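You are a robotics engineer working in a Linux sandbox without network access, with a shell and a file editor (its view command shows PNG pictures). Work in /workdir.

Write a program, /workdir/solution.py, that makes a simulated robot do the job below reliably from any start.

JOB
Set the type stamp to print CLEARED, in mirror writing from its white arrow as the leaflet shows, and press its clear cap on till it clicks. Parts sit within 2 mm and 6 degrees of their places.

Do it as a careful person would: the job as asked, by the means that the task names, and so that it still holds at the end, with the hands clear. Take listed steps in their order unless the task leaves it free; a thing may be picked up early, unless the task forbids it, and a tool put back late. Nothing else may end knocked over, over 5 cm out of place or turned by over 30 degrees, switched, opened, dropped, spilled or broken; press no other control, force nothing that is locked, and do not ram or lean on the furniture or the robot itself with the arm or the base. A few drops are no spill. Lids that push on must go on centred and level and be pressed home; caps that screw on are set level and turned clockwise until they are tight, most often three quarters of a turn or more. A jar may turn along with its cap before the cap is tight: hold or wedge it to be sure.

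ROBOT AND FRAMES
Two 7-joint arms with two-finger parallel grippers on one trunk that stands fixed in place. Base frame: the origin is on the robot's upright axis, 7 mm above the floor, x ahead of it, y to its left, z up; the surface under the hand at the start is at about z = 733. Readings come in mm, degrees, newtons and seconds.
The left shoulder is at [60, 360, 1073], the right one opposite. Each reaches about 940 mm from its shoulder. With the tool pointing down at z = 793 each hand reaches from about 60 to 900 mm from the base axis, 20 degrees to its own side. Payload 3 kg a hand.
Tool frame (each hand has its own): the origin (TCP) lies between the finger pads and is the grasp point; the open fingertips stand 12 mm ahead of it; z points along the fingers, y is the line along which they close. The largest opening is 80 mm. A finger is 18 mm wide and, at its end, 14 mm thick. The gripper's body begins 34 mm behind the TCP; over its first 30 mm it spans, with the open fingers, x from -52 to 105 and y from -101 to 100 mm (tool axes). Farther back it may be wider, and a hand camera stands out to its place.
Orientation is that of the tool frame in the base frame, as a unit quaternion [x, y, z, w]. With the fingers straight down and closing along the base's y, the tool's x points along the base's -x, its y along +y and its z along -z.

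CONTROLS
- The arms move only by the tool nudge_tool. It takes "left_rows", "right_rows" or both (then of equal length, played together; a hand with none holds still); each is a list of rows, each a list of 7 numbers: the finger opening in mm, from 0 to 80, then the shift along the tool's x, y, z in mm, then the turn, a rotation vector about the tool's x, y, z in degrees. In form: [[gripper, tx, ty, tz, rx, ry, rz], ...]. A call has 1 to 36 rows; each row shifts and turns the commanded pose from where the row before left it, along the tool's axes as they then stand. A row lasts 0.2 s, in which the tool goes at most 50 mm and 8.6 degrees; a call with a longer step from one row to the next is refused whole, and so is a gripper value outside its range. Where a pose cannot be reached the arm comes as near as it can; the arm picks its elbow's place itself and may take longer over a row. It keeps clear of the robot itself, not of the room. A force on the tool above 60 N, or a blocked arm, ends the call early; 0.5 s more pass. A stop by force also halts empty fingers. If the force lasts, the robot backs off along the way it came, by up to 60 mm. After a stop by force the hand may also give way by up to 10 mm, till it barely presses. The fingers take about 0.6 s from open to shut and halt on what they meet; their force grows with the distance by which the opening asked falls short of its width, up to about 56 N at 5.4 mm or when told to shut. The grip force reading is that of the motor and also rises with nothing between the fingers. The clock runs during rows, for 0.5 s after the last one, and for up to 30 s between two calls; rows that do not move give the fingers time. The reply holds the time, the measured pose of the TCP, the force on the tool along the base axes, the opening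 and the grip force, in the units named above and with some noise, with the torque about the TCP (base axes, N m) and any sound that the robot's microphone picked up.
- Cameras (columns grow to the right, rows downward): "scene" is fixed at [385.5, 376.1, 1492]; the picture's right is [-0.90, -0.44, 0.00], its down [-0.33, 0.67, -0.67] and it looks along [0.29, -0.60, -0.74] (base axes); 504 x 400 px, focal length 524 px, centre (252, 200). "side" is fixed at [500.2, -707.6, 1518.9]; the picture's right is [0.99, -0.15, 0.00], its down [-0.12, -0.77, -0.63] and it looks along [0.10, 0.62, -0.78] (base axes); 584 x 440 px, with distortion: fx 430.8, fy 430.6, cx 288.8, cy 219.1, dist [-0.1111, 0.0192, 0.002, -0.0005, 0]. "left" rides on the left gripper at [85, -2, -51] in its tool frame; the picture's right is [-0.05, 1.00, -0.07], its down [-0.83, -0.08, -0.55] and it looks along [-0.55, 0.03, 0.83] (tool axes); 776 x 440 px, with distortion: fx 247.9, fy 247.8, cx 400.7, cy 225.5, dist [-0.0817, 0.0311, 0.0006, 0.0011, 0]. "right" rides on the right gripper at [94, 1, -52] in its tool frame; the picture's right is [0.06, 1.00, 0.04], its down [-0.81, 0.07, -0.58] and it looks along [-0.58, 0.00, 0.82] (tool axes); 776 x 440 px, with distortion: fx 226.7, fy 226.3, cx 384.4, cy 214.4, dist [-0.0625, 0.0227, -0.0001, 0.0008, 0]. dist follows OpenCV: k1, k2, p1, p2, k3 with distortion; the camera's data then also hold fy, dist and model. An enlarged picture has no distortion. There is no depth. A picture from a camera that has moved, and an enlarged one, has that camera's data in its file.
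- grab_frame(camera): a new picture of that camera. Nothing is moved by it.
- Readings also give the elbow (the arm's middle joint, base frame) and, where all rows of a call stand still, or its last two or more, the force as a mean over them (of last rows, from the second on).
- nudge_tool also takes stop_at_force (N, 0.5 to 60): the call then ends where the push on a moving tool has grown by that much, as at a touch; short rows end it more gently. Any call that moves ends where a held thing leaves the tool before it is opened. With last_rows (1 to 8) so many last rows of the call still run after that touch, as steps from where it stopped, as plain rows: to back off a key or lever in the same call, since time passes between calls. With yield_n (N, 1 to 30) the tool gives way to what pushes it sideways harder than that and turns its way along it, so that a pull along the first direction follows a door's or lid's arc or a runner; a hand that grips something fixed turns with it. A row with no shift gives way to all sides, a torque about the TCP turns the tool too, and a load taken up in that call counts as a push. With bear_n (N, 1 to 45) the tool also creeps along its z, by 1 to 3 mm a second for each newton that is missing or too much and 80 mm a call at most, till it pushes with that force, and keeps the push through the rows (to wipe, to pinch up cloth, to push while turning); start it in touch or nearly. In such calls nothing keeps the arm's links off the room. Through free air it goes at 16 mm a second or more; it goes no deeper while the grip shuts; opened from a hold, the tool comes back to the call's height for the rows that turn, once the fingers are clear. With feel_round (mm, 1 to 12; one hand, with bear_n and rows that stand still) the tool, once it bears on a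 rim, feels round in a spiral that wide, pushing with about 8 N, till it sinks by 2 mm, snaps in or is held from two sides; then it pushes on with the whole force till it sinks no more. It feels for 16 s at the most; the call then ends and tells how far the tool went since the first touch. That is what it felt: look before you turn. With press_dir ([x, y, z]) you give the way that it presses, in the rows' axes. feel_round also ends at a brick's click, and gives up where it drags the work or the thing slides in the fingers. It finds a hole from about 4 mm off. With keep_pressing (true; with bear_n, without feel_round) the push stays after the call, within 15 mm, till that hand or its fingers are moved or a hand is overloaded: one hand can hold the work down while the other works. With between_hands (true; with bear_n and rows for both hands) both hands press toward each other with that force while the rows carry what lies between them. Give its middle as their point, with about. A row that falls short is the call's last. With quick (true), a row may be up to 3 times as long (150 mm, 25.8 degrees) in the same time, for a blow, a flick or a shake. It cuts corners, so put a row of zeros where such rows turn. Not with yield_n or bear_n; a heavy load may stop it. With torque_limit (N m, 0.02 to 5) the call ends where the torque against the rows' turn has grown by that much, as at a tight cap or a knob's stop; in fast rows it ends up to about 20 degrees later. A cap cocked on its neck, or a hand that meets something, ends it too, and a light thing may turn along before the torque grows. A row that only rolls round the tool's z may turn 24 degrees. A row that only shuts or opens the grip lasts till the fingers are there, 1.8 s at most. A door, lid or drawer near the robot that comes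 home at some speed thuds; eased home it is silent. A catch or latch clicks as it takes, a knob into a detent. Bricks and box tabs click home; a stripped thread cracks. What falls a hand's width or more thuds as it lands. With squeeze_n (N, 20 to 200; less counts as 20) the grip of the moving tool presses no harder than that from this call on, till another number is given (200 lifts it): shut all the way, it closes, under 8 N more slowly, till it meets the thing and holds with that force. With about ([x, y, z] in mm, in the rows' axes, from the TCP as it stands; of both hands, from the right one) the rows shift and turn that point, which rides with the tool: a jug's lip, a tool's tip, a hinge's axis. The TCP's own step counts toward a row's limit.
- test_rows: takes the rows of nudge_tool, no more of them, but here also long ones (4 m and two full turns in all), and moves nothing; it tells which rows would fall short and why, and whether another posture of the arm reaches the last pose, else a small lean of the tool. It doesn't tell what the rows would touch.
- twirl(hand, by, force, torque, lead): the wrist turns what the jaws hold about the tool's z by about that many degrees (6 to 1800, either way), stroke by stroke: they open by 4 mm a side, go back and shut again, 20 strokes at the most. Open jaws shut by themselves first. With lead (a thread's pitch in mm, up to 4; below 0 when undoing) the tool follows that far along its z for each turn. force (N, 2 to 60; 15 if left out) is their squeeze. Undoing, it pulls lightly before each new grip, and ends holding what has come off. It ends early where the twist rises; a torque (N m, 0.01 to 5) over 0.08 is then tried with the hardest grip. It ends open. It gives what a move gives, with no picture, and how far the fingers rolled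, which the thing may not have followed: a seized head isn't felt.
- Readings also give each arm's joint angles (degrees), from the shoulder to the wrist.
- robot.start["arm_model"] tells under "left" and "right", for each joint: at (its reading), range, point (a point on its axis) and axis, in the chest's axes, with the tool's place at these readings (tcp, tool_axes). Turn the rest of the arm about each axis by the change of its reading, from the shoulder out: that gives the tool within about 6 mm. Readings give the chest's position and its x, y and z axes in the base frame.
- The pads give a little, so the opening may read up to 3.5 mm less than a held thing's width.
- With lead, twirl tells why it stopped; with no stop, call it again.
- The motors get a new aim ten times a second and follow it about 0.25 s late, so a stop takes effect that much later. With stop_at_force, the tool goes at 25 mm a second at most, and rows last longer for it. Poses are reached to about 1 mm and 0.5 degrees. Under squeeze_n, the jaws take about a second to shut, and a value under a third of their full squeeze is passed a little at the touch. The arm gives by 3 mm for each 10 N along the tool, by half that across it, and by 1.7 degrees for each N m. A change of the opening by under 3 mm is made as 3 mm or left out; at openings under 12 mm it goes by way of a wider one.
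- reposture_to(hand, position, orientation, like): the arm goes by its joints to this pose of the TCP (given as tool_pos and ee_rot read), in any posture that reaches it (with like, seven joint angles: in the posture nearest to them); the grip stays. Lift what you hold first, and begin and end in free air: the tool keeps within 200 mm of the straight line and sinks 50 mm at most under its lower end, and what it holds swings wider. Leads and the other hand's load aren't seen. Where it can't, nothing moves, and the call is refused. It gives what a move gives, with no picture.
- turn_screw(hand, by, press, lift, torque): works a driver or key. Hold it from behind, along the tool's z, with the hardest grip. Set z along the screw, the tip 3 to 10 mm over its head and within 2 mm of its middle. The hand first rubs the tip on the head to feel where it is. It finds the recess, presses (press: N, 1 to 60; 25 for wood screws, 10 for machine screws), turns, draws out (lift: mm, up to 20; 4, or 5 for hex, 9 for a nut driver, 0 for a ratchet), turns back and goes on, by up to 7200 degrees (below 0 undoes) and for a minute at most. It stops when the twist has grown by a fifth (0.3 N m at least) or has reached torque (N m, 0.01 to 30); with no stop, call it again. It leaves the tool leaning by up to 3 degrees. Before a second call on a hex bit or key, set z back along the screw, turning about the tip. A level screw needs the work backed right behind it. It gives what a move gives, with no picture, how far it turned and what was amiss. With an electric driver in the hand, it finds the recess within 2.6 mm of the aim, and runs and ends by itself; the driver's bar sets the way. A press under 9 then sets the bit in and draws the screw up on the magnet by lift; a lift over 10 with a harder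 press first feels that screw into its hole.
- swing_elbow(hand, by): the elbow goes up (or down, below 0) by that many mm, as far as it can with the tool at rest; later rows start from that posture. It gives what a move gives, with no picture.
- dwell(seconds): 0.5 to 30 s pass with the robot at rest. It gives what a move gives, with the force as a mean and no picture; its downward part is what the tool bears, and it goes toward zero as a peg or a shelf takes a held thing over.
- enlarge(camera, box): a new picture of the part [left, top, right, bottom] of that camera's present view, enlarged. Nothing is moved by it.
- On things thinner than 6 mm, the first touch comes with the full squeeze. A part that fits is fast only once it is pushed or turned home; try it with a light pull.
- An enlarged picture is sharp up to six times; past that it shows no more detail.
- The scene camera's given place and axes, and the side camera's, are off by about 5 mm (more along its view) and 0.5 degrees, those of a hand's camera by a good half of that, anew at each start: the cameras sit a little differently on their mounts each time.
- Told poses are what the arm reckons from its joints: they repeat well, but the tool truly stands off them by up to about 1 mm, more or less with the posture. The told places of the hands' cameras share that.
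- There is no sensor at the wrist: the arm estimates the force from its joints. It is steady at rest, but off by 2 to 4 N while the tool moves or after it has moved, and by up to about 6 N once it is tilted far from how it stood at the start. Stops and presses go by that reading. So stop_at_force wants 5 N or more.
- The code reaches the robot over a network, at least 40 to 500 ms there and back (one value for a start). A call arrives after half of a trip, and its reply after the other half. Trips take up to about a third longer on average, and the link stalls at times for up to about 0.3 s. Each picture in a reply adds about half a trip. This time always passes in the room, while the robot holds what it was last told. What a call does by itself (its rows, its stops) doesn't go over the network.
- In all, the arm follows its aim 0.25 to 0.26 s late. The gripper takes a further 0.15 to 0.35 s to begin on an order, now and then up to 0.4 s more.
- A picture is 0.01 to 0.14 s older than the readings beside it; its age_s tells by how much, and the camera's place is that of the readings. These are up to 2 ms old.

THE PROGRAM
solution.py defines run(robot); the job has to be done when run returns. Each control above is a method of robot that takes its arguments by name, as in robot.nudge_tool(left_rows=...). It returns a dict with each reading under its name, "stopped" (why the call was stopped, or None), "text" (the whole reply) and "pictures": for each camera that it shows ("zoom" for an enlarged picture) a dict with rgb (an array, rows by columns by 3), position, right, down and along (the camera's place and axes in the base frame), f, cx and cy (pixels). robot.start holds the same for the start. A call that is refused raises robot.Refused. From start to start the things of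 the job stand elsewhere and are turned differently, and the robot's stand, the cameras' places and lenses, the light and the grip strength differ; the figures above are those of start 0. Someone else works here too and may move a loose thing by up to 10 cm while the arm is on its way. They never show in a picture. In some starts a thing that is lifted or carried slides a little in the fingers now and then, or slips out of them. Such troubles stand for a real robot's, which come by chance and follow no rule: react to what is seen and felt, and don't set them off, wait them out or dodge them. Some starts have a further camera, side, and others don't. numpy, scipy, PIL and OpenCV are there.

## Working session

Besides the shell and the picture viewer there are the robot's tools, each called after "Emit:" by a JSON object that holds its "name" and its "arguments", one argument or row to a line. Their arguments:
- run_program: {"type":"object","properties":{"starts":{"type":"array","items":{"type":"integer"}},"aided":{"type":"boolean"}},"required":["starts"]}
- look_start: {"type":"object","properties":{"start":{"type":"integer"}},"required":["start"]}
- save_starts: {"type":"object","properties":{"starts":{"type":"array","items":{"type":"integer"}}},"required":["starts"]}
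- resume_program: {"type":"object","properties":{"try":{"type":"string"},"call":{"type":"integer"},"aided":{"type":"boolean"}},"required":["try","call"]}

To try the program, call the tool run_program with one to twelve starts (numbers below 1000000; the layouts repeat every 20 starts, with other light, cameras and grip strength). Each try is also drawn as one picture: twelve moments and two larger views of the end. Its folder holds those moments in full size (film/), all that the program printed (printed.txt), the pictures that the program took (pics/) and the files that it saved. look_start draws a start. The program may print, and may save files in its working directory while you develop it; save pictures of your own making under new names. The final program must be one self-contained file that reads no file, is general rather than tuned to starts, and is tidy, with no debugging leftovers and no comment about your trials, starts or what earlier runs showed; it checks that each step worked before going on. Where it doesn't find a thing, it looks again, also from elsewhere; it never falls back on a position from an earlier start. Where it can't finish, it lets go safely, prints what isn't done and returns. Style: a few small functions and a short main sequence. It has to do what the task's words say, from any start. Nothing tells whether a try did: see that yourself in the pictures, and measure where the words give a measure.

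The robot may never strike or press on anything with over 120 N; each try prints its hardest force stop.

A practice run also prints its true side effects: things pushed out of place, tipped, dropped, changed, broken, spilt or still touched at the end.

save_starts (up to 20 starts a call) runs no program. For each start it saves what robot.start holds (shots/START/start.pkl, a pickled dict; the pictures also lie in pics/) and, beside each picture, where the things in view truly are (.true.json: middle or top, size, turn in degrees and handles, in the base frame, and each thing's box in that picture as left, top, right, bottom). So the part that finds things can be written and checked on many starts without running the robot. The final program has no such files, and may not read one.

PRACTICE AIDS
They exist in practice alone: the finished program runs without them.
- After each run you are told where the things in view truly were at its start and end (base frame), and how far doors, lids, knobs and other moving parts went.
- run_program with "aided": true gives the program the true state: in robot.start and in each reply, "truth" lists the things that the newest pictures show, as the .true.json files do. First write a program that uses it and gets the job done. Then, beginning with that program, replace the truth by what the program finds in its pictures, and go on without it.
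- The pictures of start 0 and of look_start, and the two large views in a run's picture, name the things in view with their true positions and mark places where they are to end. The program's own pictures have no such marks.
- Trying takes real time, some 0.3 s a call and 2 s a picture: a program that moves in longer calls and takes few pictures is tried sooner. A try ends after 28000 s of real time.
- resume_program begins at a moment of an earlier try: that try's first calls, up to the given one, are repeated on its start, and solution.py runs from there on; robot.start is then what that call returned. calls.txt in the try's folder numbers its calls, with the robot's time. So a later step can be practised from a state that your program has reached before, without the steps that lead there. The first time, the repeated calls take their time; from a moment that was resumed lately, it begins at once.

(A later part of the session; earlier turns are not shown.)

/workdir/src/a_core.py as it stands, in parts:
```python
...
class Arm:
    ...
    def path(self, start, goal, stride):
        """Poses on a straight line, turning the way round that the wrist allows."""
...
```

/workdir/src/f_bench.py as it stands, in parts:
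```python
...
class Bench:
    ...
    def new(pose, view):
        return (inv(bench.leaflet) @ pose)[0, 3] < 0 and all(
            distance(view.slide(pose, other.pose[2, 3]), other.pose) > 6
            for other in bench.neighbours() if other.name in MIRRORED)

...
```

```bash
cd /workdir && sed -n 920,1340p solution.py
```

```text
    side, finders = (-1, [find_cap]) if name == "cap" else (1, [find_blocks, find_fallen])
    rolled = [level(place(spot), yaw) @ shift(120) for spot in bench.haunts[:1] for yaw in range(30, 360, 60)]
    all_round = [bench.beside_holder(behind, side * left) for behind in (0, -170) for left in (190, 0, 380, -190)]
    for finder, spot in (*product(finders, bench.haunts), *product(finders[1:], rolled), *product(finders, all_round)):
        if len(known()) < max(1, WORD[bench.filled:].count(name)):
            found = finder(bench, shift(*place(spot)[:2], bench.table + TRAY_FLOOR))
            bench.loose = found + [part for part in bench.loose
                                   if all(distance(part.pose, other.pose) > 12 for other in found)]
    if not known():
        raise Impasse("it was not found")
    return known()


# ---------------------------------------------------------------- choosing grips

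FINGER, GAP = (18, 14), 2.2


def grip_width(part, grip):
    return abs(grip[1, :3]) @ part.size


def finger_room(part, grip, others):
    """How far the open fingers stay from the other parts; a grip is a part's pose in the tool's frame."""
    middle = grip_width(part, grip) / 2 + GAP + FINGER[1] / 2
    tips = np.concatenate([apply(part.pose @ inv(grip) @ shift(y=y), grid(*FINGER, 1.0)) for y in (-middle, middle)])
    gaps = [norm(np.maximum(abs(apply(inv(other.pose), tips)[..., :2]) - other.size[:2] / 2, 0), axis=-1).min()
            for other in others if other.pose[2, 3] > tips[..., 2].min() - 12]
    return min(gaps + [4.0])


def squared(grip):
    """A grip once the closing fingers have turned the part's faces to their pads."""
    face = grip[:3, abs(grip[1, :3]).argmax()]
    grip = turn(*np.degrees(np.cross(face, [0, np.sign(face[1]), 0]))) @ grip
    return shift(y=-grip[1, 3]) @ grip


def lean(grip):
    return np.degrees(np.arccos(min(1, abs(grip[:3, :3]).max(1).min())))


def grip_at(part, yaw, offset, leaning):
    height = -3 if part.name == "cap" else max(-1, 17 - part.size[2])
    return inv(turn(z=yaw) @ shift(offset, 0, height) @ DOWN @ turn(*leaning))


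def seating_grips(part):
    """Grips across the holder. On a block, the fingers keep a little to the side of the empty sockets."""
    aside = 0 if part.name == "cap" else 1.5
    return [grip_at(part, yaw, way * aside * (2.3 if tilt else 1), (0, tilt, 0))
            for yaw, way in ((180, 1), (0, -1)) for tilt in (0, -10, 10)]


def carrying_grips(part):
    leans = [(0, tilt, 0) for tilt in (0, -12, 12, -22)] + [(-8, 0, 0), (8, 0, 0)]
    twists = [(0, tilt, twist) for tilt in (0, -12) for twist in (-15, 15, -27, 27)]
    if part.name == "cap":
        choices = (0, 180), (0, -12, 12, -25, 25), leans
    else:
        choices = (0, 90, 180, 270), (0, -3, 3, -6, 6, -9, 9), leans + twists
    return [grip_at(part, *choice) for choice in product(*choices)]


def ways_to_seat(bench, part):
    """The ways to take a part straight to the next seat, as (cost, arm, grip, seat), the best first."""
    ways, others = [], bench.neighbours(part)
    for arm, grip, yaw in product(bench.arms, seating_grips(part), (0, 180) if part.name == "cap" else (0,)):
        seat = bench.seat(bench.filled) @ turn(z=yaw)
        tools = part.pose @ inv(grip), bench.holder @ seat @ inv(grip)
        if all(bench.allows(arm, tool) for tool in tools) and (room := finger_room(part, grip, others)) > 1.5:
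            strain = max(0, *(arm.stretch(tool) - REACH + 40 for tool in tools)) / 10
            ways.append((strain + lean(grip) + grip[0, 0] + (arm is not bench.arm) - room, arm, grip, seat))
    return sorted(ways, key=lambda way: way[0])


def ways_to_stand(bench, block):
    """The ways to raise a block that lies in the open so far that it drops onto its foot."""
    grip = grip_at(block, 0, 8, (0, -22, 0))
    tool = block.pose @ inv(grip)
    rest = block.pose @ shift(30) @ turn(y=-72)
    rest[2, 3] += bench.table - around(rest, *block.size)[:, 2].min()
    in_the_open = block.lying and (inv(bench.beside_holder(0, 0)) @ block.pose)[0, 3] < -150
    return [(0, arm, grip, rest) for arm in bench.arms if in_the_open and abs(arm.wrist(tool)[0]) < 40
            and bench.allows(arm, tool) and bench.allows(arm, rest @ inv(grip))]


def ways_on(bench, part):
    return ways_to_stand(bench, part) if part.fallen else ways_to_seat(bench, part)


def free_spots(bench):
    """Places in front of the kit, those first where the table is seen to be bare."""
    front = bench.beside_holder(-190, 0)
    view = bench.hover(front, 200, ahead=10).look(around(front, 260, 460))
    spots = [bench.beside_holder(-ahead, left) for ahead in (170, 220) for left in (0, 70, -70, 140, -140)]

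    def clutter(spot):
        plan = np.log(view.sample(view.rgb, apply(spot, grid(130, 130, 2.0))) + 10)
        return abs(blur(plan, 1) - blur(plan, 3)).max()
    return sorted((spot for spot in spots if all(distance(spot, part.pose) > 70 for part in bench.loose)),
                  key=lambda spot: max(clutter(spot), 0.08))


def way_round(bench, part):
    """An arm, a grip and a place on the table from which the part can then be seated or stood up."""
    def cost(grip, room):
        askew = 1 - abs((grip @ part.face)[1, :3]).max() if part.fallen else 0
        off_middle, preferred_faces = 3.5 * grip[0, 3] / part.size[0], abs(grip[1, 1 - bench.setbacks % 2])
        return off_middle ** 2 + lean(grip) / 3 + 50 * askew - preferred_faces + 4 * (room < 1.5) - room

    def handy(rest):
        yet_to_settle = part.fallen and not part.lying
        return yet_to_settle or all(ways_on(bench, replace(part, pose=rest @ turn(z=off))) for off in (-15, 0, 15))

    rooms = [(grip, finger_room(part, grip, bench.neighbours(part))) for grip in carrying_grips(part)]
    holds = [(arm, grip) for grip, room in sorted(rooms, key=lambda entry: cost(*entry)) for arm in bench.arms
             if room > 0.3 and bench.allows(arm, part.pose @ inv(grip))]
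    for choice, spot in product((holds[:12], holds[12:]), free_spots(bench)):
        rests = [level(place(spot) + UP * part.size[2], yaw_of(part.pose) + swing)
                 for swing in sorted(range(-180, 180, 20), key=abs)]
        for (arm, grip), rest in product(choice, filter(handy, rests)):
            if bench.allows(arm, rest @ inv(squared(grip))):
                return arm, grip, rest
    raise Setback("neither hand can get at it")


# ---------------------------------------------------------------- handling parts

def match_part(bench, part, pose, views, slack, hiding=()):
    """Fits a part to pictures; the slack is along and about its level axes, or the tool's if it is held."""
    frame = level(place(pose), yaw_of(bench.arm.tool @ DOWN if bench.load else pose))
    face, sights = pose @ part.face if part.fallen else pose, []
    for view in views:
        boxes = [*hiding, *bench.obstacles(view)]
        sights += (cap_sights(view, face, bench.scale, boxes) if part.name == "cap"
                   else block_sights(view, part.name, face, bench.scale, boxes))
    sights = [(view, image, apply(inv(frame) @ face, edges)) for view, image, edges in sights]
    moved, share = align(frame, sights, slack)
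    return moved @ inv(frame) @ pose, share


def measure(bench, part, views):
    """Measures a part at rest. It takes two pictures to tell whether it is in a tray or on the table."""
    slack = [3, 3, 2, 0.3, 2, 3] if part.name == "cap" else [3, 3, 2 * len(views) - 2, 0, 0, 5]
    hiding = [(other.pose @ shift(z=-1), other.size) for other in bench.neighbours(part)]
    pose, _ = best_of(match_part(bench, part, views[0].slide(part.pose, part.pose[2, 3] - lower), views, slack, hiding)
                      for lower in (0, TRAY_FLOOR)[:len(views)])
    _, share = match_part(bench, part, pose, views[-1:], [0.5, 0.5, 0.5, 0, 0, 0.5], hiding)
    if share < 0.55:
        raise Setback("it is no longer where it was seen")
    part.pose = pose


def read_again(bench, block, grip, view):
    """Makes sure of a block's letter, and that its neighbours leave room for the fingers."""
    seen = loose_blocks(bench, [view], block.pose[2, 3])
    same = [other for other in seen if other.name == block.name and distance(other.pose, block.pose) < 8
            and abs(yaw_of(inv(other.pose) @ block.pose)) < 20]
    if not same:
        raise Setback("it is no longer where it was seen")
    block.pose = same[0].pose
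    newcomers = [other for other in seen if all(distance(other.pose, known.pose) > 8 for known in bench.loose)]
    if finger_room(block, grip, newcomers) < 0.3:
        raise Setback("there is no room for the fingers")


def pick(bench, arm, part, grip):
    """Looks at a part from close by, and grips it."""
    bench.use(arm)
    if arm.swivel > 50:
        arm.park()
    arm.jaws = grip_width(part, grip) + (14 if part.name == "cap" else 2 * GAP)
    bench.travel_askew(arm, shift(z=60) @ part.pose @ inv(grip))
    wide = arm.look(around(part.pose, *part.size + (70, 70, 0)))
    if part.name != "cap" and not part.fallen:
        read_again(bench, part, grip, wide)
    measure(bench, part, [wide])
    bench.travel(arm, shift(z=60) @ part.pose @ inv(grip))
    arm.go(shift(z=26) @ part.pose @ inv(grip), stride=15)
    measure(bench, part, [wide, arm.look(around(part.pose, *part.size + (25, 25, 0)))])
    goal = part.pose @ inv(grip)
    arm.go(shift(z=23) @ goal)
    arm.line_up(goal)
    if arm.sink(goal[2, 3], stride=2):
        arm.rise(1.5)
    if arm.tool[2, 3] > goal[2, 3] + 5:
        raise Setback("the fingers met something")
    arm.set_jaws(0, squeeze_n=SQUEEZE)
    held = inv(arm.tool) @ part.pose
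    fitting = [grip for grip in (squared(held), held) if abs(arm.opening + 1 - grip_width(part, grip)) < 2.5]
    if not fitting:
        arm.set_jaws(max(arm.opening, grip_width(part, grip)) + 2 * GAP)
        raise Setback("the fingers did not get it")
    bench.load, bench.grip = part, fitting[0]
    bench.loose.remove(part)
    check_grip(bench, resting=True)


def check_grip(bench, resting=False):
    """Measures how the load sits in the fingers.

    One picture hardly tells a block's slide along the tool from one across it: in the air the
    slide is taken to be downward, while for a part that rests on something the height is known.
    """
    arm, part = bench.arm, bench.load
    if part.fallen:
        return
    view = arm.look(around(arm.tool @ bench.grip, *part.size + (16, 16, 6)))
    if part.name == "cap":
        slack = [3, 0.5, 2, 0.2, 3, 1]
        slides = [shift(x, 0, z) @ turn(y=pitch) for x, z, pitch in product((0, 5, -5), (0, 6), (0, 6, -6))]
    elif resting:
        slack, slides = [3, 0.3, 0, 0.1, 0.1, 0.3], [shift(x) for x in (0, 4, -4)]
    else:
        slack, slides = [0, 0.3, 3, 0.1, 0.1, 0.3], [shift(z=z) for z in (0, 3, 6, -3)]
    matches = [match_part(bench, part, arm.tool @ slide @ bench.grip, [view], slack) for slide in slides]
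    found, share = first_good(matches)
    if share < 0.55:
        raise Setback("it does not sit well in the fingers")
    bench.grip = inv(arm.tool) @ found


def still_holding(bench):
    """Gives empty fingers the time to shut, and tells whether the load keeps them apart."""
    if bench.load:
        bench.arm.play([bench.arm.aim] * 5)
    return bench.load is not None and bench.arm.opening > 8


def let_go(bench):
    bench.load = None
    bench.arm.set_jaws(bench.arm.opening + 7)
    bench.arm.rise(60)


def put_down(bench, rest):
    arm, part = bench.arm, bench.load
    bench.travel(arm, shift(z=60) @ rest @ inv(bench.grip))
    with suppress(Setback):
        check_grip(bench)
    bench.haunts = [rest]
    height = (rest @ inv(bench.grip))[2, 3]
    if not arm.sink(height + 10, stride=4):
        arm.sink(height - 6)
    let_go(bench)
    if not part.fallen:
        bench.loose.append(replace(part, pose=rest))


def lower_into(bench, seat):
    """Lowers the load into its seat; where it meets the rim, it feels its way in with a light push."""
    arm, depth = bench.arm, DEPTH * bench.scale

    def above(height, along=0.0):
        return bench.holder @ shift(along, 0, height) @ seat @ inv(bench.grip)

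    for along in (0, 0, 1.3, -1.3, 0):
        if not bench.allows(arm, above(0), leeway=5):
            raise Setback("the holder has moved")
        bench.travel_askew(arm, above(45))
        if not (askew := track_holder(bench)):
            find_holder(bench)
            continue
        bench.travel(arm, above(45))
        check_grip(bench)
        touched = arm.go(above(40, along), above(depth + 9, along), stride=3, stop_at_force=TOUCH)
        if touched or not track_holder(bench, askew):
            continue
        arm.go(above(depth + 7, along))
        arm.line_up(above(depth, along))
        arm.sink(above(-4)[2, 3])
        if above(0.4 * depth)[2, 3] < arm.tool[2, 3] < above(depth + 3)[2, 3]:
            arm.bear(4, wiggle=1.4)
            arm.sink(above(-4)[2, 3])
        if arm.tool[2, 3] < above(0.4 * depth)[2, 3]:
            return
    raise Setback("it does not go into its seat")


def seated_height(bench, part, seat):
    """How far above its seat a part's higher end is seen to stand."""
    if not track_holder(bench):
        find_holder(bench)
    pose = bench.holder @ seat
    view = bench.arm.look(around(pose, *part.size + (25, 25, 0)))
    hiding = [(bench.holder @ shift(z=(BLOCK[2] - DEPTH - WOOD_TOP) * bench.scale), HOLDER)]
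    slack, lifts = [0.1, 0.5, 3, 0, 0, 1], [shift(z=z) for z in (0, 4, 8)]
    if part.name == "cap":
        slack, lifts = [1, 0.5, 3, 0, 2, 1], lifts + [shift(3 * end, 0, 4) @ turn(y=4 * end) for end in (-1, 1)]
    found, share = first_good([match_part(bench, part, pose @ lift, [view], slack, hiding) for lift in lifts])
    if share < 0.55:
        raise Setback("it is not in its seat")
    part.pose = found
    return around(found, *part.size)[:, 2].max() - pose[2, 3]


def press(bench, seat, forces):
    """Presses on the middle of a seated part with the shut fingers, harder and harder until it clicks."""
    arm = bench.arm
    top = bench.holder @ seat @ inv(shift(*-place(bench.grip)) @ bench.grip)
    arm.jaws = 0.0
    bench.travel(arm, shift(z=50) @ top)
    arm.sink(top[2, 3] + 32, stride=5)
    arm.line_up(top)
    arm.sink(top[2, 3] + 6)
    for force in forces:
        if force <= HARDEST_BEAR:
            arm.bear(force)
        else:
            arm.sink(top[2, 3] - 10, force=force)
        if arm.clicked:
            break
    arm.rise(60)
    arm.set_jaws(50)


# ---------------------------------------------------------------- the job

PATIENCE = 9


def make_ready(bench, name):
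    """A part and a way to the next seat; if need be, the part is first moved to the table or stood up."""
    def effort(part):
        return -99 if part.fallen else min([way[0] for way in ways_to_seat(bench, part)], default=99)

    for _ in range(6):
        part = min(locate(bench, name), key=effort)
        bench.haunts = [part.pose]
        ways = ways_on(bench, part)
        if ways and not part.fallen:
            return part, *ways[0][1:]
        arm, grip, rest = ways[0][1:] if ways else way_round(bench, part)
        pick(bench, arm, part, grip)
        put_down(bench, rest)
    raise Setback("neither hand can get at it")


def bring(bench, name):
    """Takes a part to the next seat and leaves it there."""
    part, arm, grip, seat = make_ready(bench, name)
    pick(bench, arm, part, grip)
    arm.clicked = False
    lower_into(bench, seat)
    let_go(bench)
    return part, seat


def set_letter(bench):
    block, seat = bring(bench, WORD[bench.filled])
    if seated_height(bench, block, seat) > 1.2:
        press(bench, seat, [12])
        if seated_height(bench, block, seat) > 1.8:
            raise Setback("it does not go down into its socket")
    bench.filled += 1


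def fit_cap(bench):
    """Puts the cap on and presses it; one that sits cocked or does not click is put on afresh."""
    for _ in range(3):
        cap, seat = bring(bench, "cap")
        for forces in ([15, 25, 35, 45], [52]):
            if not bench.arm.clicked and seated_height(bench, cap, seat) > 6:
                break
            press(bench, seat, forces)
            if bench.arm.clicked:
                return cap, seat
        bench.loose.append(cap)
    raise Impasse("it does not click home")


def check_cap(bench, cap, seat):
    bench.travel(bench.arm, shift(z=50 + 10 * bench.setbacks) @ bench.holder @ seat @ inv(bench.grip))
    if seated_height(bench, cap, seat) > 4.5:
        raise Setback("it is not home")


def recover(bench):
    """Frees the hand after a setback and forgets what may have moved."""
    arm = bench.arm
    bench.haunts = [arm.tool] + [spot for spot in bench.haunts if distance(spot, arm.tool) > 40]
    bench.loose = []
    if still_holding(bench):
        with suppress(Setback):
            spot = free_spots(bench)[0]
            put_down(bench, level(place(spot) + UP * bench.load.size[2], yaw_of(arm.tool @ bench.grip)))
    if still_holding(bench):
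        arm.sink(bench.table + 15)
        let_go(bench)
    bench.load = None


def achieve(bench, step, *arguments):
    """Does a step, and starts it afresh after each setback, a few times at the most."""
    bench.haunts, bench.setbacks = [], 0
    while True:
        try:
            return step(bench, *arguments)
        except (Setback, bench.arm.robot.Refused) as trouble:
            bench.setbacks += 3 if isinstance(trouble, Impasse) else 1
            recover(bench)
            if bench.setbacks >= PATIENCE:
                raise


def run(robot):
    bench = Bench(robot)
    try:
        for arm in bench.arms:
            achieve(bench, take_bearings, arm)
        for _ in WORD:
            achieve(bench, set_letter)
        cap, seat = achieve(bench, fit_cap)
        achieve(bench, check_cap, cap, seat)
    except (Setback, robot.Refused) as trouble:
        undone = [f"letter {letter}" for letter in WORD[bench.filled:]] + ["the cap"]
        print(f"Not done: {', '.join(undone)}. Gave up at {undone[0]}: {trouble}.")
    bench.arm.park()
```

Emit:
{"name": "run_program", "arguments": {
  "starts": [112,113,114,115,116,117,118,119,120,121,122,123]
}}

```text
start 112: the program ran to its end; ended at 435 s after 291 calls; force stops 0; side effects: none; picture: runs/030_start112/film.png
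truly, at the start (base frame, mm): stamp holder middle [660.0, 70.0, 761.0], turned -57.0 degrees; letter c block middle [568.0, 245.0, 763.0], turned 60.0 degrees; letter l block middle [659.0, 242.0, 763.0], turned -10.0 degrees; letter e block middle [649.0, 302.0, 763.0], turned -13.0 degrees; letter a block middle [628.0, 244.0, 763.0], turned 69.0 degrees; letter r block middle [705.0, 323.0, 763.0], turned 152.0 degrees; letter e block middle [590.0, 299.0, 763.0], turned -146.0 degrees; letter d block middle [594.0, 350.0, 763.0], turned 41.0 degrees; stamp cap middle [742.0, -140.0, 765.0], turned -60.0 degrees; cap tray middle [730.0, -151.0, 753.0], turned -74.0 degrees; letter p block middle [648.0, 343.0, 763.0], turned -102.0 degrees; type tray middle [637.0, 298.0, 753.0], turned -105.0 degrees; letter b block middle [681.0, 287.0, 763.0], turned -108.0 degrees
truly, at the end (base frame, mm): stamp holder middle [663.0, 65.0, 761.0], turned -56.0 degrees; letter c block middle [690.0, 24.0, 778.0], turned -56.0 degrees; letter l block middle [681.0, 38.0, 778.0], turned -56.0 degrees; letter e block middle [672.0, 52.0, 778.0], turned -56.0 degrees; letter a block middle [663.0, 65.0, 778.0], turned -56.0 degrees; letter r block middle [654.0, 78.0, 778.0], turned -56.0 degrees; letter e block middle [645.0, 92.0, 778.0], turned -56.0 degrees; letter d block middle [636.0, 106.0, 778.0], turned -56.0 degrees; stamp cap middle [663.0, 65.0, 780.0], turned 124.0 degrees; letter p block middle [648.0, 343.0, 763.0], turned -102.0 degrees; type tray middle [637.0, 298.0, 753.0], turned -105.0 degrees; letter b block middle [681.0, 287.0, 763.0], turned -108.0 degrees

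start 113: the program ran to its end; ended at 623 s after 330 calls; force stops 0; side effects: none; picture: runs/030_start113/film.png
truly, at the start (base frame, mm): stamp holder middle [566.0, 54.0, 754.0], turned 146.0 degrees; letter c block middle [599.0, 248.0, 755.0], turned 145.0 degrees; letter l block middle [648.0, 192.0, 755.0], turned 13.0 degrees; letter e block middle [548.0, 306.0, 755.0], turned -78.0 degrees; letter a block middle [551.0, 249.0, 755.0], turned -16.0 degrees; letter r block middle [603.0, 180.0, 755.0], turned 25.0 degrees; letter e block middle [537.0, 194.0, 755.0], turned -79.0 degrees; letter d block middle [669.0, 254.0, 755.0], turned 115.0 degrees; stamp cap middle [555.0, -146.0, 758.0], turned 105.0 degrees; cap tray middle [566.0, -129.0, 744.0], turned -88.0 degrees; type stamp leaflet middle [807.0, -6.0, 871.0], turned -93.0 degrees; letter p block middle [610.0, 279.0, 755.0], turned -97.0 degrees; type tray middle [603.0, 234.0, 744.0], turned -100.0 degrees; letter b block middle [648.0, 226.0, 755.0], turned -103.0 degrees
truly, at the end (base frame, mm): stamp holder middle [565.0, 56.0, 754.0], turned 146.0 degrees; letter c block middle [521.0, 86.0, 772.0], turned 146.0 degrees; letter l block middle [536.0, 76.0, 772.0], turned 146.0 degrees; letter e block middle [595.0, 36.0, 772.0], turned 146.0 degrees; letter a block middle [565.0, 56.0, 772.0], turned 146.0 degrees; letter r block middle [580.0, 46.0, 772.0], turned 146.0 degrees; letter e block middle [551.0, 66.0, 772.0], turned 146.0 degrees; letter d block middle [609.0, 26.0, 772.0], turned 146.0 degrees; stamp cap middle [565.0, 56.0, 774.0], turned 146.0 degrees; letter p block middle [610.0, 279.0, 755.0], turned -97.0 degrees; type tray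 middle [603.0, 234.0, 744.0], turned -100.0 degrees; letter b block middle [648.0, 226.0, 755.0], turned -103.0 degrees

start 114: the program ran to its end; ended at 540 s after 295 calls; force stops 0; side effects: none; picture: runs/030_start114/film.png
truly, at the start (base frame, mm): stamp holder middle [615.0, -99.0, 749.0], turned 156.0 degrees; letter c block middle [666.0, 168.0, 751.0], turned 151.0 degrees; letter l block middle [571.0, 171.0, 751.0], turned 2.0 degrees; letter e block middle [601.0, 101.0, 751.0], turned 107.0 degrees; letter a block middle [654.0, 52.0, 751.0], turned 67.0 degrees; letter r block middle [625.0, 66.0, 751.0], turned 130.0 degrees; letter e block middle [577.0, 57.0, 751.0], turned 44.0 degrees; letter d block middle [588.0, 129.0, 751.0], turned -99.0 degrees; stamp cap middle [655.0, -331.0, 753.0], turned -106.0 degrees; letter p block middle [627.0, 161.0, 751.0], turned -92.0 degrees; type tray middle [623.0, 116.0, 741.0], turned -95.0 degrees; letter b block middle [667.0, 112.0, 751.0], turned -98.0 degrees; cap tray middle [674.0, -329.0, 741.0], turned -103.0 degrees; type stamp leaflet middle [863.0, -36.0, 868.0], turned -91.0 degrees
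truly, at the end (base frame, mm): stamp holder middle [619.0, -100.0, 749.0], turned 156.0 degrees; letter c block middle [572.0, -80.0, 767.0], turned 156.0 degrees; letter l block middle [588.0, -86.0, 767.0], turned 156.0 degrees; letter e block middle [650.0, -113.0, 767.0], turned 157.0 degrees; letter a block middle [619.0, -100.0, 767.0], turned 157.0 degrees; letter r block middle [634.0, -107.0, 767.0], turned 156.0 degrees; letter e block middle [603.0, -93.0, 767.0], turned 157.0 degrees; letter d block middle [666.0, -121.0, 767.0], turned 158.0 degrees; stamp cap middle [619.0, -100.0, 769.0], turned -23.0 degrees; cap tray middle [674.0, -329.0, 741.0], turned -103.0 degrees

start 115: the program ran to its end; ended at 409 s after 290 calls; force stops 0; side effects: none; picture: runs/030_start115/film.png
truly, at the start (base frame, mm): stamp holder middle [604.0, -51.0, 747.0], turned -103.0 degrees; letter c block middle [634.0, 139.0, 749.0], turned 48.0 degrees; letter l block middle [586.0, 127.0, 749.0], turned -94.0 degrees; letter e block middle [550.0, 164.0, 749.0], turned 80.0 degrees; letter a block middle [670.0, 197.0, 749.0], turned -105.0 degrees; letter r block middle [677.0, 120.0, 749.0], turned 8.0 degrees; letter e block middle [574.0, 85.0, 749.0], turned -116.0 degrees; letter d block middle [641.0, 94.0, 749.0], turned -36.0 degrees; stamp cap middle [615.0, -280.0, 751.0], turned -56.0 degrees; cap tray middle [615.0, -280.0, 738.0], turned -76.0 degrees; letter p block middle [610.0, 188.0, 749.0], turned -71.0 degrees; type tray middle [623.0, 142.0, 738.0], turned -74.0 degrees; letter b block middle [668.0, 155.0, 749.0], turned -77.0 degrees; type stamp leaflet middle [851.0, -102.0, 865.0], turned -88.0 degrees
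truly, at the end (base frame, mm): stamp holder middle [604.0, -48.0, 747.0], turned -103.0 degrees; letter c block middle [591.0, -100.0, 766.0], turned -103.0 degrees; letter l block middle [595.0, -83.0, 766.0], turned -103.0 degrees; letter e block middle [599.0, -66.0, 766.0], turned -103.0 degrees; letter a block middle [603.0, -48.0, 766.0], turned -103.0 degrees; letter r block middle [607.0, -31.0, 766.0], turned -103.0 degrees; letter e block middle [612.0, -13.0, 766.0], turned -103.0 degrees; letter d block middle [616.0, 4.0, 766.0], turned -103.0 degrees; stamp cap middle [604.0, -48.0, 768.0], turned -103.0 degrees; cap tray middle [615.0, -280.0, 738.0], turned -76.0 degrees; letter p block middle [610.0, 188.0, 749.0], turned -71.0 degrees

start 116: the program ran to its end; ended at 659 s after 339 calls; force stops 0; side effects: none; picture: runs/030_start116/film.png
truly, at the start (base frame, mm): stamp holder middle [659.0, -49.0, 749.0], turned -145.0 degrees; letter c block middle [769.0, 120.0, 750.0], turned -26.0 degrees; letter l block middle [705.0, 236.0, 750.0], turned -48.0 degrees; letter e block middle [680.0, 120.0, 750.0], turned -23.0 degrees; letter a block middle [736.0, 156.0, 750.0], turned 116.0 degrees; letter r block middle [735.0, 113.0, 750.0], turned -158.0 degrees; letter e block middle [798.0, 189.0, 750.0], turned -147.0 degrees; letter d block middle [671.0, 182.0, 750.0], turned -46.0 degrees; stamp cap middle [659.0, -306.0, 753.0], turned 84.0 degrees; cap tray middle [659.0, -306.0, 739.0], turned -104.0 degrees; letter p block middle [745.0, 209.0, 750.0], turned -103.0 degrees; type tray middle [733.0, 165.0, 739.0], turned -106.0 degrees; letter b block middle [776.0, 153.0, 750.0], turned -109.0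 degrees; type stamp leaflet middle [884.0, -104.0, 866.0], turned -104.0 degrees
truly, at the end (base frame, mm): stamp holder middle [667.0, -49.0, 749.0], turned -144.0 degrees; letter c block middle [623.0, -80.0, 768.0], turned -144.0 degrees; letter l block middle [637.0, -70.0, 768.0], turned -144.0 degrees; letter e block middle [652.0, -59.0, 768.0], turned -144.0 degrees; letter a block middle [667.0, -49.0, 768.0], turned -144.0 degrees; letter r block middle [681.0, -38.0, 768.0], turned -144.0 degrees; letter e block middle [696.0, -27.0, 768.0], turned -144.0 degrees; letter d block middle [711.0, -17.0, 768.0], turned -144.0 degrees; stamp cap middle [667.0, -49.0, 770.0], turned -144.0 degrees; cap tray middle [659.0, -306.0, 739.0], turned -104.0 degrees

start 117: the program ran to its end; ended at 524 s after 313 calls; force stops 0; side effects: none; picture: runs/030_start117/film.png
truly, at the start (base frame, mm): stamp holder middle [601.0, -17.0, 763.0], turned 36.0 degrees; letter c block middle [655.0, 259.0, 765.0], turned -161.0 degrees; letter l block middle [566.0, 237.0, 765.0], turned -93.0 degrees; letter e block middle [650.0, 197.0, 765.0], turned -88.0 degrees; letter a block middle [574.0, 182.0, 765.0], turned 124.0 degrees; letter r block middle [540.0, 208.0, 765.0], turned -91.0 degrees; letter e block middle [598.0, 237.0, 765.0], turned -88.0 degrees; letter d block middle [611.0, 197.0, 765.0], turned 102.0 degrees; stamp cap middle [652.0, -221.0, 767.0], turned 95.0 degrees; letter p block middle [599.0, 269.0, 765.0], turned -77.0 degrees; letter b block middle [659.0, 227.0, 765.0], turned -83.0 degrees; type tray middle [608.0, 218.0, 754.0], turned -80.0 degrees; cap tray middle [672.0, -220.0, 754.0], turned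 -82.0 degrees; type stamp leaflet middle [876.0, 80.0, 881.0], turned -75.0 degrees
truly, at the end (base frame, mm): stamp holder middle [603.0, -15.0, 763.0], turned 37.0 degrees; letter c block middle [644.0, 15.0, 781.0], turned 37.0 degrees; letter l block middle [630.0, 5.0, 781.0], turned 36.0 degrees; letter e block middle [576.0, -36.0, 781.0], turned 37.0 degrees; letter a block middle [603.0, -15.0, 781.0], turned 37.0 degrees; letter r block middle [590.0, -25.0, 781.0], turned 37.0 degrees; letter e block middle [617.0, -5.0, 781.0], turned 37.0 degrees; letter d block middle [562.0, -46.0, 781.0], turned 37.0 degrees; stamp cap middle [603.0, -15.0, 783.0], turned 37.0 degrees; letter p block middle [599.0, 269.0, 765.0], turned -77.0 degrees; type tray middle [608.0, 218.0, 754.0], turned -80.0 degrees; letter b block middle [659.0, 227.0, 765.0], turned -83.0 degrees; cap tray middle [672.0, -220.0, 754.0], turned -82.0 degrees

start 118: the program ran to its end; ended at 497 s after 269 calls; force stops 0; side effects: none; picture: runs/030_start118/film.png
truly, at the start (base frame, mm): stamp holder middle [646.0, 60.0, 755.0], turned -128.0 degrees; letter c block middle [662.0, 290.0, 756.0], turned -18.0 degrees; letter l block middle [604.0, 184.0, 756.0], turned 179.0 degrees; letter e block middle [541.0, 277.0, 756.0], turned 37.0 degrees; letter a block middle [659.0, 178.0, 756.0], turned -104.0 degrees; letter r block middle [563.0, 233.0, 756.0], turned -107.0 degrees; letter e block middle [569.0, 159.0, 756.0], turned 107.0 degrees; letter d block middle [631.0, 210.0, 756.0], turned 85.0 degrees; stamp cap middle [688.0, -183.0, 759.0], turned -79.0 degrees; letter p block middle [604.0, 272.0, 756.0], turned -74.0 degrees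; letter b block middle [660.0, 237.0, 756.0], turned -80.0 degrees; type tray middle [615.0, 227.0, 745.0], turned -77.0 degrees; cap tray middle [705.0, -165.0, 745.0], turned -83.0 degrees; type stamp leaflet middle [870.0, 162.0, 872.0], turned -74.0 degrees
truly, at the end (base frame, mm): stamp holder middle [646.0, 60.0, 755.0], turned -128.0 degrees; letter c block middle [613.0, 16.0, 774.0], turned -128.0 degrees; letter l block middle [624.0, 31.0, 774.0], turned -128.0 degrees; letter e block middle [635.0, 45.0, 774.0], turned -128.0 degrees; letter a block middle [647.0, 60.0, 774.0], turned -128.0 degrees; letter r block middle [658.0, 74.0, 774.0], turned -128.0 degrees; letter e block middle [669.0, 89.0, 774.0], turned -128.0 degrees; letter d block middle [680.0, 104.0, 774.0], turned -129.0 degrees; stamp cap middle [646.0, 60.0, 776.0], turned 52.0 degrees; letter p block middle [604.0, 272.0, 756.0], turned -74.0 degrees; type tray middle [615.0, 227.0, 745.0], turned -77.0 degrees; letter b block middle [660.0, 237.0, 756.0], turned -80.0 degrees

start 119: the program ran to its end; ended at 470 s after 303 calls; force stops 0; side effects: none; picture: runs/030_start119/film.png
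truly, at the start (base frame, mm): stamp holder middle [677.0, -40.0, 745.0], turned -62.0 degrees; letter c block middle [629.0, 160.0, 746.0], turned -10.0 degrees; letter l block middle [630.0, 104.0, 746.0], turned 18.0 degrees; letter e block middle [607.0, 220.0, 746.0], turned -6.0 degrees; letter a block middle [683.0, 124.0, 746.0], turned 167.0 degrees; letter r block middle [745.0, 142.0, 746.0], turned 111.0 degrees; letter e block middle [688.0, 177.0, 746.0], turned -104.0 degrees; letter d block middle [732.0, 213.0, 746.0], turned -140.0 degrees; stamp cap middle [666.0, -290.0, 748.0], turned 93.0 degrees; cap tray middle [682.0, -284.0, 735.0], turned -93.0 degrees; letter p block middle [668.0, 208.0, 746.0], turned -77.0 degrees; type tray middle [677.0, 158.0, 735.0], turned -80.0 degrees; letter b block middle [727.0, 167.0, 746.0], turned -83.0 degrees
truly, at the end (base frame, mm): stamp holder middle [681.0, -38.0, 745.0], turned -61.0 degrees; letter c block middle [706.0, -83.0, 762.0], turned -61.0 degrees; letter l block middle [698.0, -68.0, 762.0], turned -61.0 degrees; letter e block middle [690.0, -53.0, 762.0], turned -61.0 degrees; letter a block middle [681.0, -38.0, 762.0], turned -61.0 degrees; letter r block middle [673.0, -23.0, 762.0], turned -61.0 degrees; letter e block middle [665.0, -9.0, 762.0], turned -60.0 degrees; letter d block middle [657.0, 6.0, 762.0], turned -61.0 degrees; stamp cap middle [681.0, -38.0, 765.0], turned -61.0 degrees; cap tray middle [683.0, -284.0, 735.0], turned -93.0 degrees

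start 120: the program ran to its end; ended at 421 s after 284 calls; force stops 0; side effects: none; picture: runs/030_start120/film.png
truly, at the start (base frame, mm): stamp holder middle [625.0, -169.0, 747.0], turned -52.0 degrees; letter c block middle [577.0, 9.0, 749.0], turned 25.0 degrees; letter l block middle [628.0, 7.0, 749.0], turned -6.0 degrees; letter e block middle [631.0, 64.0, 749.0], turned -95.0 degrees; letter a block middle [658.0, 0.0, 749.0], turned -22.0 degrees; letter r block middle [597.0, 35.0, 749.0], turned 57.0 degrees; letter e block middle [702.0, 97.0, 749.0], turned 8.0 degrees; letter d block middle [599.0, 87.0, 749.0], turned 178.0 degrees; stamp cap middle [571.0, -408.0, 751.0], turned -72.0 degrees; letter p block middle [648.0, 89.0, 749.0], turned -102.0 degrees; type tray middle [636.0, 43.0, 739.0], turned -105.0 degrees; letter b block middle [683.0, 30.0, 749.0], turned -108.0 degrees; cap tray middle [595.0, -407.0, 738.0], turned -68.0 degrees
truly, at the end (base frame, mm): stamp holder middle [628.0, -168.0, 747.0], turned -52.0 degrees; letter c block middle [658.0, -206.0, 764.0], turned -52.0 degrees; letter l block middle [648.0, -194.0, 764.0], turned -52.0 degrees; letter e block middle [638.0, -181.0, 764.0], turned -52.0 degrees; letter a block middle [628.0, -168.0, 764.0], turned -52.0 degrees; letter r block middle [618.0, -155.0, 764.0], turned -51.0 degrees; letter e block middle [608.0, -142.0, 764.0], turned -52.0 degrees; letter d block middle [598.0, -130.0, 764.0], turned -52.0 degrees; stamp cap middle [628.0, -168.0, 766.0], turned 128.0 degrees; cap tray middle [595.0, -407.0, 738.0], turned -68.0 degrees

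start 121: the program ran to its end; ended at 403 s after 263 calls; force stops 0; side effects: none; picture: runs/030_start121/film.png
truly, at the start (base frame, mm): stamp holder middle [612.0, -22.0, 755.0], turned 53.0 degrees; letter c block middle [657.0, 157.0, 756.0], turned 143.0 degrees; letter l block middle [615.0, 184.0, 756.0], turned -43.0 degrees; letter e block middle [557.0, 198.0, 756.0], turned 99.0 degrees; letter a block middle [604.0, 149.0, 756.0], turned 143.0 degrees; letter r block middle [564.0, 127.0, 756.0], turned 38.0 degrees; letter e block middle [640.0, 245.0, 756.0], turned 99.0 degrees; letter d block middle [525.0, 223.0, 756.0], turned -39.0 degrees; stamp cap middle [616.0, -181.0, 758.0], turned 87.0 degrees; cap tray middle [609.0, -192.0, 746.0], turned -83.0 degrees; letter p block middle [599.0, 242.0, 756.0], turned -82.0 degrees; letter b block middle [654.0, 195.0, 756.0], turned -88.0 degrees; type tray middle [603.0, 191.0, 746.0], turned -85.0 degrees; type stamp leaflet middle [868.0, -71.0, 873.0], turned -99.0 degrees
truly, at the end (base frame, mm): stamp holder middle [615.0, -22.0, 755.0], turned 53.0 degrees; letter c block middle [645.0, 17.0, 772.0], turned 52.0 degrees; letter l block middle [635.0, 4.0, 772.0], turned 53.0 degrees; letter e block middle [625.0, -9.0, 772.0], turned 52.0 degrees; letter a block middle [615.0, -22.0, 772.0], turned 52.0 degrees; letter r block middle [606.0, -35.0, 772.0], turned 53.0 degrees; letter e block middle [596.0, -48.0, 772.0], turned 53.0 degrees; letter d block middle [585.0, -61.0, 772.0], turned 53.0 degrees; stamp cap middle [615.0, -22.0, 774.0], turned 52.0 degrees; letter p block middle [599.0, 242.0, 756.0], turned -82.0 degrees; type tray middle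 [603.0, 191.0, 746.0], turned -85.0 degrees; cap tray middle [609.0, -192.0, 746.0], turned -83.0 degrees; letter b block middle [654.0, 195.0, 756.0], turned -88.0 degrees

start 122: the program ran to its end; ended at 724 s after 373 calls; force stops 0; side effects: none; picture: runs/030_start122/film.png
truly, at the start (base frame, mm): stamp holder middle [717.0, -43.0, 755.0], turned 19.0 degrees; letter c block middle [632.0, 167.0, 756.0], turned 122.0 degrees; letter l block middle [712.0, 156.0, 756.0], turned -110.0 degrees; letter e block middle [716.0, 256.0, 756.0], turned 36.0 degrees; letter a block middle [625.0, 244.0, 756.0], turned -166.0 degrees; letter r block middle [676.0, 158.0, 756.0], turned -89.0 degrees; letter e block middle [614.0, 210.0, 756.0], turned 152.0 degrees; letter d block middle [651.0, 197.0, 756.0], turned -58.0 degrees; stamp cap middle [752.0, -234.0, 759.0], turned -99.0 degrees; letter p block middle [671.0, 234.0, 756.0], turned -86.0 degrees; type tray middle [672.0, 189.0, 746.0], turned -89.0 degrees; letter b block middle [717.0, 190.0, 756.0], turned -92.0 degrees; cap tray middle [755.0, -225.0, 746.0], turned -87.0 degrees
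truly, at the end (base frame, mm): stamp holder middle [714.0, -46.0, 755.0], turned 20.0 degrees; letter c block middle [759.0, -29.0, 771.0], turned 20.0 degrees; letter l block middle [744.0, -35.0, 771.0], turned 20.0 degrees; letter e block middle [729.0, -41.0, 771.0], turned 20.0 degrees; letter a block middle [714.0, -46.0, 771.0], turned 20.0 degrees; letter r block middle [698.0, -52.0, 771.0], turned 20.0 degrees; letter e block middle [683.0, -57.0, 771.0], turned 20.0 degrees; letter d block middle [668.0, -63.0, 771.0], turned 20.0 degrees; stamp cap middle [714.0, -46.0, 773.0], turned -160.0 degrees; letter p block middle [671.0, 234.0, 756.0], turned -86.0 degrees

start 123: the program ran to its end; ended at 498 s after 313 calls; force stops 0; side effects: none; picture: runs/030_start123/film.png
truly, at the start (base frame, mm): stamp holder middle [690.0, -55.0, 760.0], turned 157.0 degrees; letter c block middle [718.0, 180.0, 762.0], turned -176.0 degrees; letter l block middle [743.0, 119.0, 762.0], turned 69.0 degrees; letter e block middle [736.0, 221.0, 762.0], turned -34.0 degrees; letter a block middle [781.0, 81.0, 762.0], turned -45.0 degrees; letter r block middle [739.0, 152.0, 762.0], turned 105.0 degrees; letter e block middle [806.0, 190.0, 762.0], turned -35.0 degrees; letter d block middle [701.0, 131.0, 762.0], turned 38.0 degrees; stamp cap middle [634.0, -317.0, 764.0], turned 83.0 degrees; cap tray middle [645.0, -309.0, 751.0], turned -88.0 degrees; type tray middle [745.0, 155.0, 752.0], turned -114.0 degrees; letter p block middle [764.0, 197.0, 762.0], turned -111.0 degrees; letter b block middle [787.0, 137.0, 762.0], turned -117.0 degrees
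truly, at the end (base frame, mm): stamp holder middle [693.0, -55.0, 760.0], turned 157.0 degrees; letter c block middle [648.0, -36.0, 777.0], turned 157.0 degrees; letter l block middle [663.0, -42.0, 777.0], turned 157.0 degrees; letter e block middle [678.0, -49.0, 777.0], turned 157.0 degrees; letter a block middle [693.0, -55.0, 777.0], turned 157.0 degrees; letter r block middle [709.0, -61.0, 777.0], turned 157.0 degrees; letter e block middle [724.0, -68.0, 777.0], turned 157.0 degrees; letter d block middle [739.0, -74.0, 777.0], turned 157.0 degrees; stamp cap middle [693.0, -55.0, 779.0], turned 157.0 degrees; cap tray middle [645.0, -309.0, 751.0], turned -88.0 degrees
```

```bash
cd /workdir && for d in runs/030_*; do echo "$d printed:[$(cat $d/printed.txt)] snaps:$(grep -c -i snap $d/calls.txt) thuds:$(grep -c -i thud $d/calls.txt)"; done; ls runs/030_start122 runs/030_start122/film; tail -n 12 runs/030_start122/calls.txt | cut -c1-260; cat lo.sh
```

```text
runs/030_start112 printed:[] snaps:0 thuds:0
runs/030_start113 printed:[] snaps:0 thuds:0
runs/030_start114 printed:[] snaps:0 thuds:0
runs/030_start115 printed:[] snaps:0 thuds:0
runs/030_start116 printed:[] snaps:0 thuds:0
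runs/030_start117 printed:[] snaps:0 thuds:0
runs/030_start118 printed:[] snaps:0 thuds:0
runs/030_start119 printed:[] snaps:0 thuds:0
runs/030_start120 printed:[] snaps:0 thuds:0
runs/030_start121 printed:[] snaps:0 thuds:0
runs/030_start122 printed:[] snaps:0 thuds:0
runs/030_start123 printed:[] snaps:0 thuds:0
runs/030_start122:
calls.txt
film
film.png
pics
printed.txt
solution.py

runs/030_start122/film:
00_0s.png
01_33s.png
02_65s.png
03_96s.png
04_123s.png
05_156s.png
06_200s.png
07_263s.png
08_346s.png
09_484s.png
10_599s.png
11_724s.png
362 700.1 s enlarge
363 702.5 s nudge_tool
364 704.3 s nudge_tool
365 705.6 s nudge_tool
366 710.3 s nudge_tool
367 714.1 s nudge_tool
368 716.4 s nudge_tool
369 718.0 s nudge_tool
370 719.6 s nudge_tool
371 719.9 s enlarge
372 720.3 s enlarge
373 724.3 s nudge_tool
#!/bin/bash
# compact insertion log
for r in "$@"; do echo "== $r"; grep -E "felt|direct|relay|lined|lowered|SETB|press|seated cap|STOP|EXTRA" runs/$r/out.txt | sed -E 's/ +/ /g; s/\[ /[/g; s/ \]/]/g' | awk '/lined/{l=$2" "$3; next} /lowered/{print "   a="$2, l"] ->", $3,$4,$5, $6,$7,$8, $NF; next} {print}' | cut -c1-110; done
```

View /workdir/runs/030_start122/film.png

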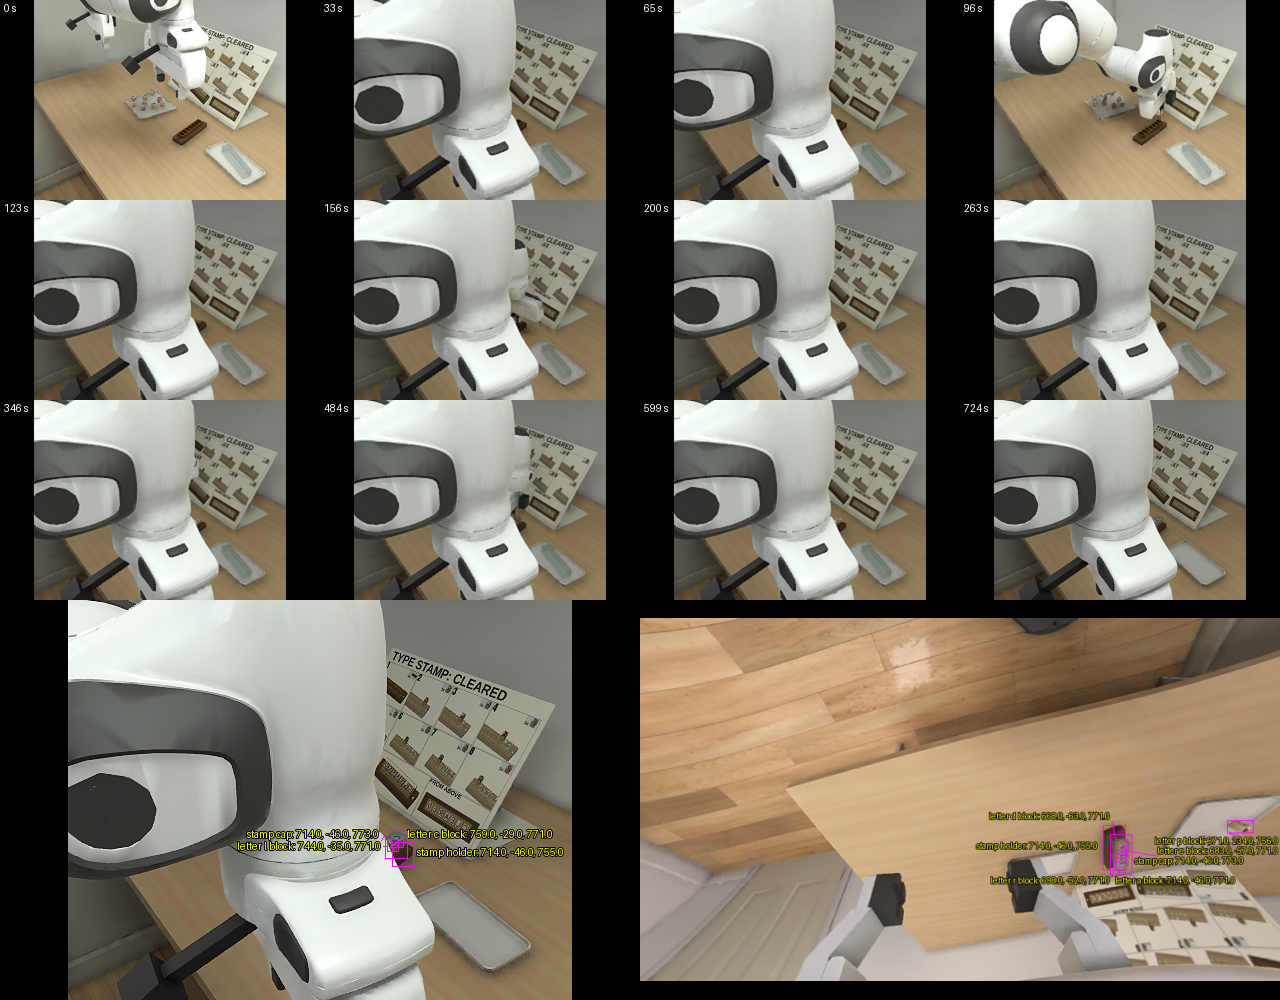

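```bash
cd /workdir && cat > ends.py <<'EOF'
import sys,glob,os
from PIL import Image, ImageDraw
runs=sorted(glob.glob('runs/%s_*'%sys.argv[1]))
W,H=520,295
im=Image.new('RGB',(W*3,H*((len(runs)+2)//3)))
for i,r in enumerate(runs):
    p=sorted(glob.glob(r+'/pics/*.png'))[-1]
    t=Image.open(p).convert('RGB').resize((W,H))
    ImageDraw.Draw(t).text((4,4),r[-8:]+' '+os.path.basename(p),fill=(255,255,0))
    im.paste(t,(W*(i%3),H*(i//3)))
im.save('ends_%s.png'%sys.argv[1])
EOF
python3 ends.py 030; for d in runs/030_*; do echo $d $(ls $d/pics/*.png | wc -l) $(ls $d/pics/*.png | tail -1); done
```

```text
runs/030_start112 96 runs/030_start112/pics/328_zoom.png
runs/030_start113 106 runs/030_start113/pics/372_zoom.png
runs/030_start114 99 runs/030_start114/pics/336_zoom.png
runs/030_start115 105 runs/030_start115/pics/328_zoom.png
runs/030_start116 101 runs/030_start116/pics/382_zoom.png
runs/030_start117 101 runs/030_start117/pics/353_zoom.png
runs/030_start118 91 runs/030_start118/pics/308_zoom.png
runs/030_start119 105 runs/030_start119/pics/341_zoom.png
runs/030_start120 97 runs/030_start120/pics/321_zoom.png
runs/030_start121 91 runs/030_start121/pics/300_zoom.png
runs/030_start122 136 runs/030_start122/pics/417_zoom.png
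runs/030_start123 101 runs/030_start123/pics/355_zoom.png
```

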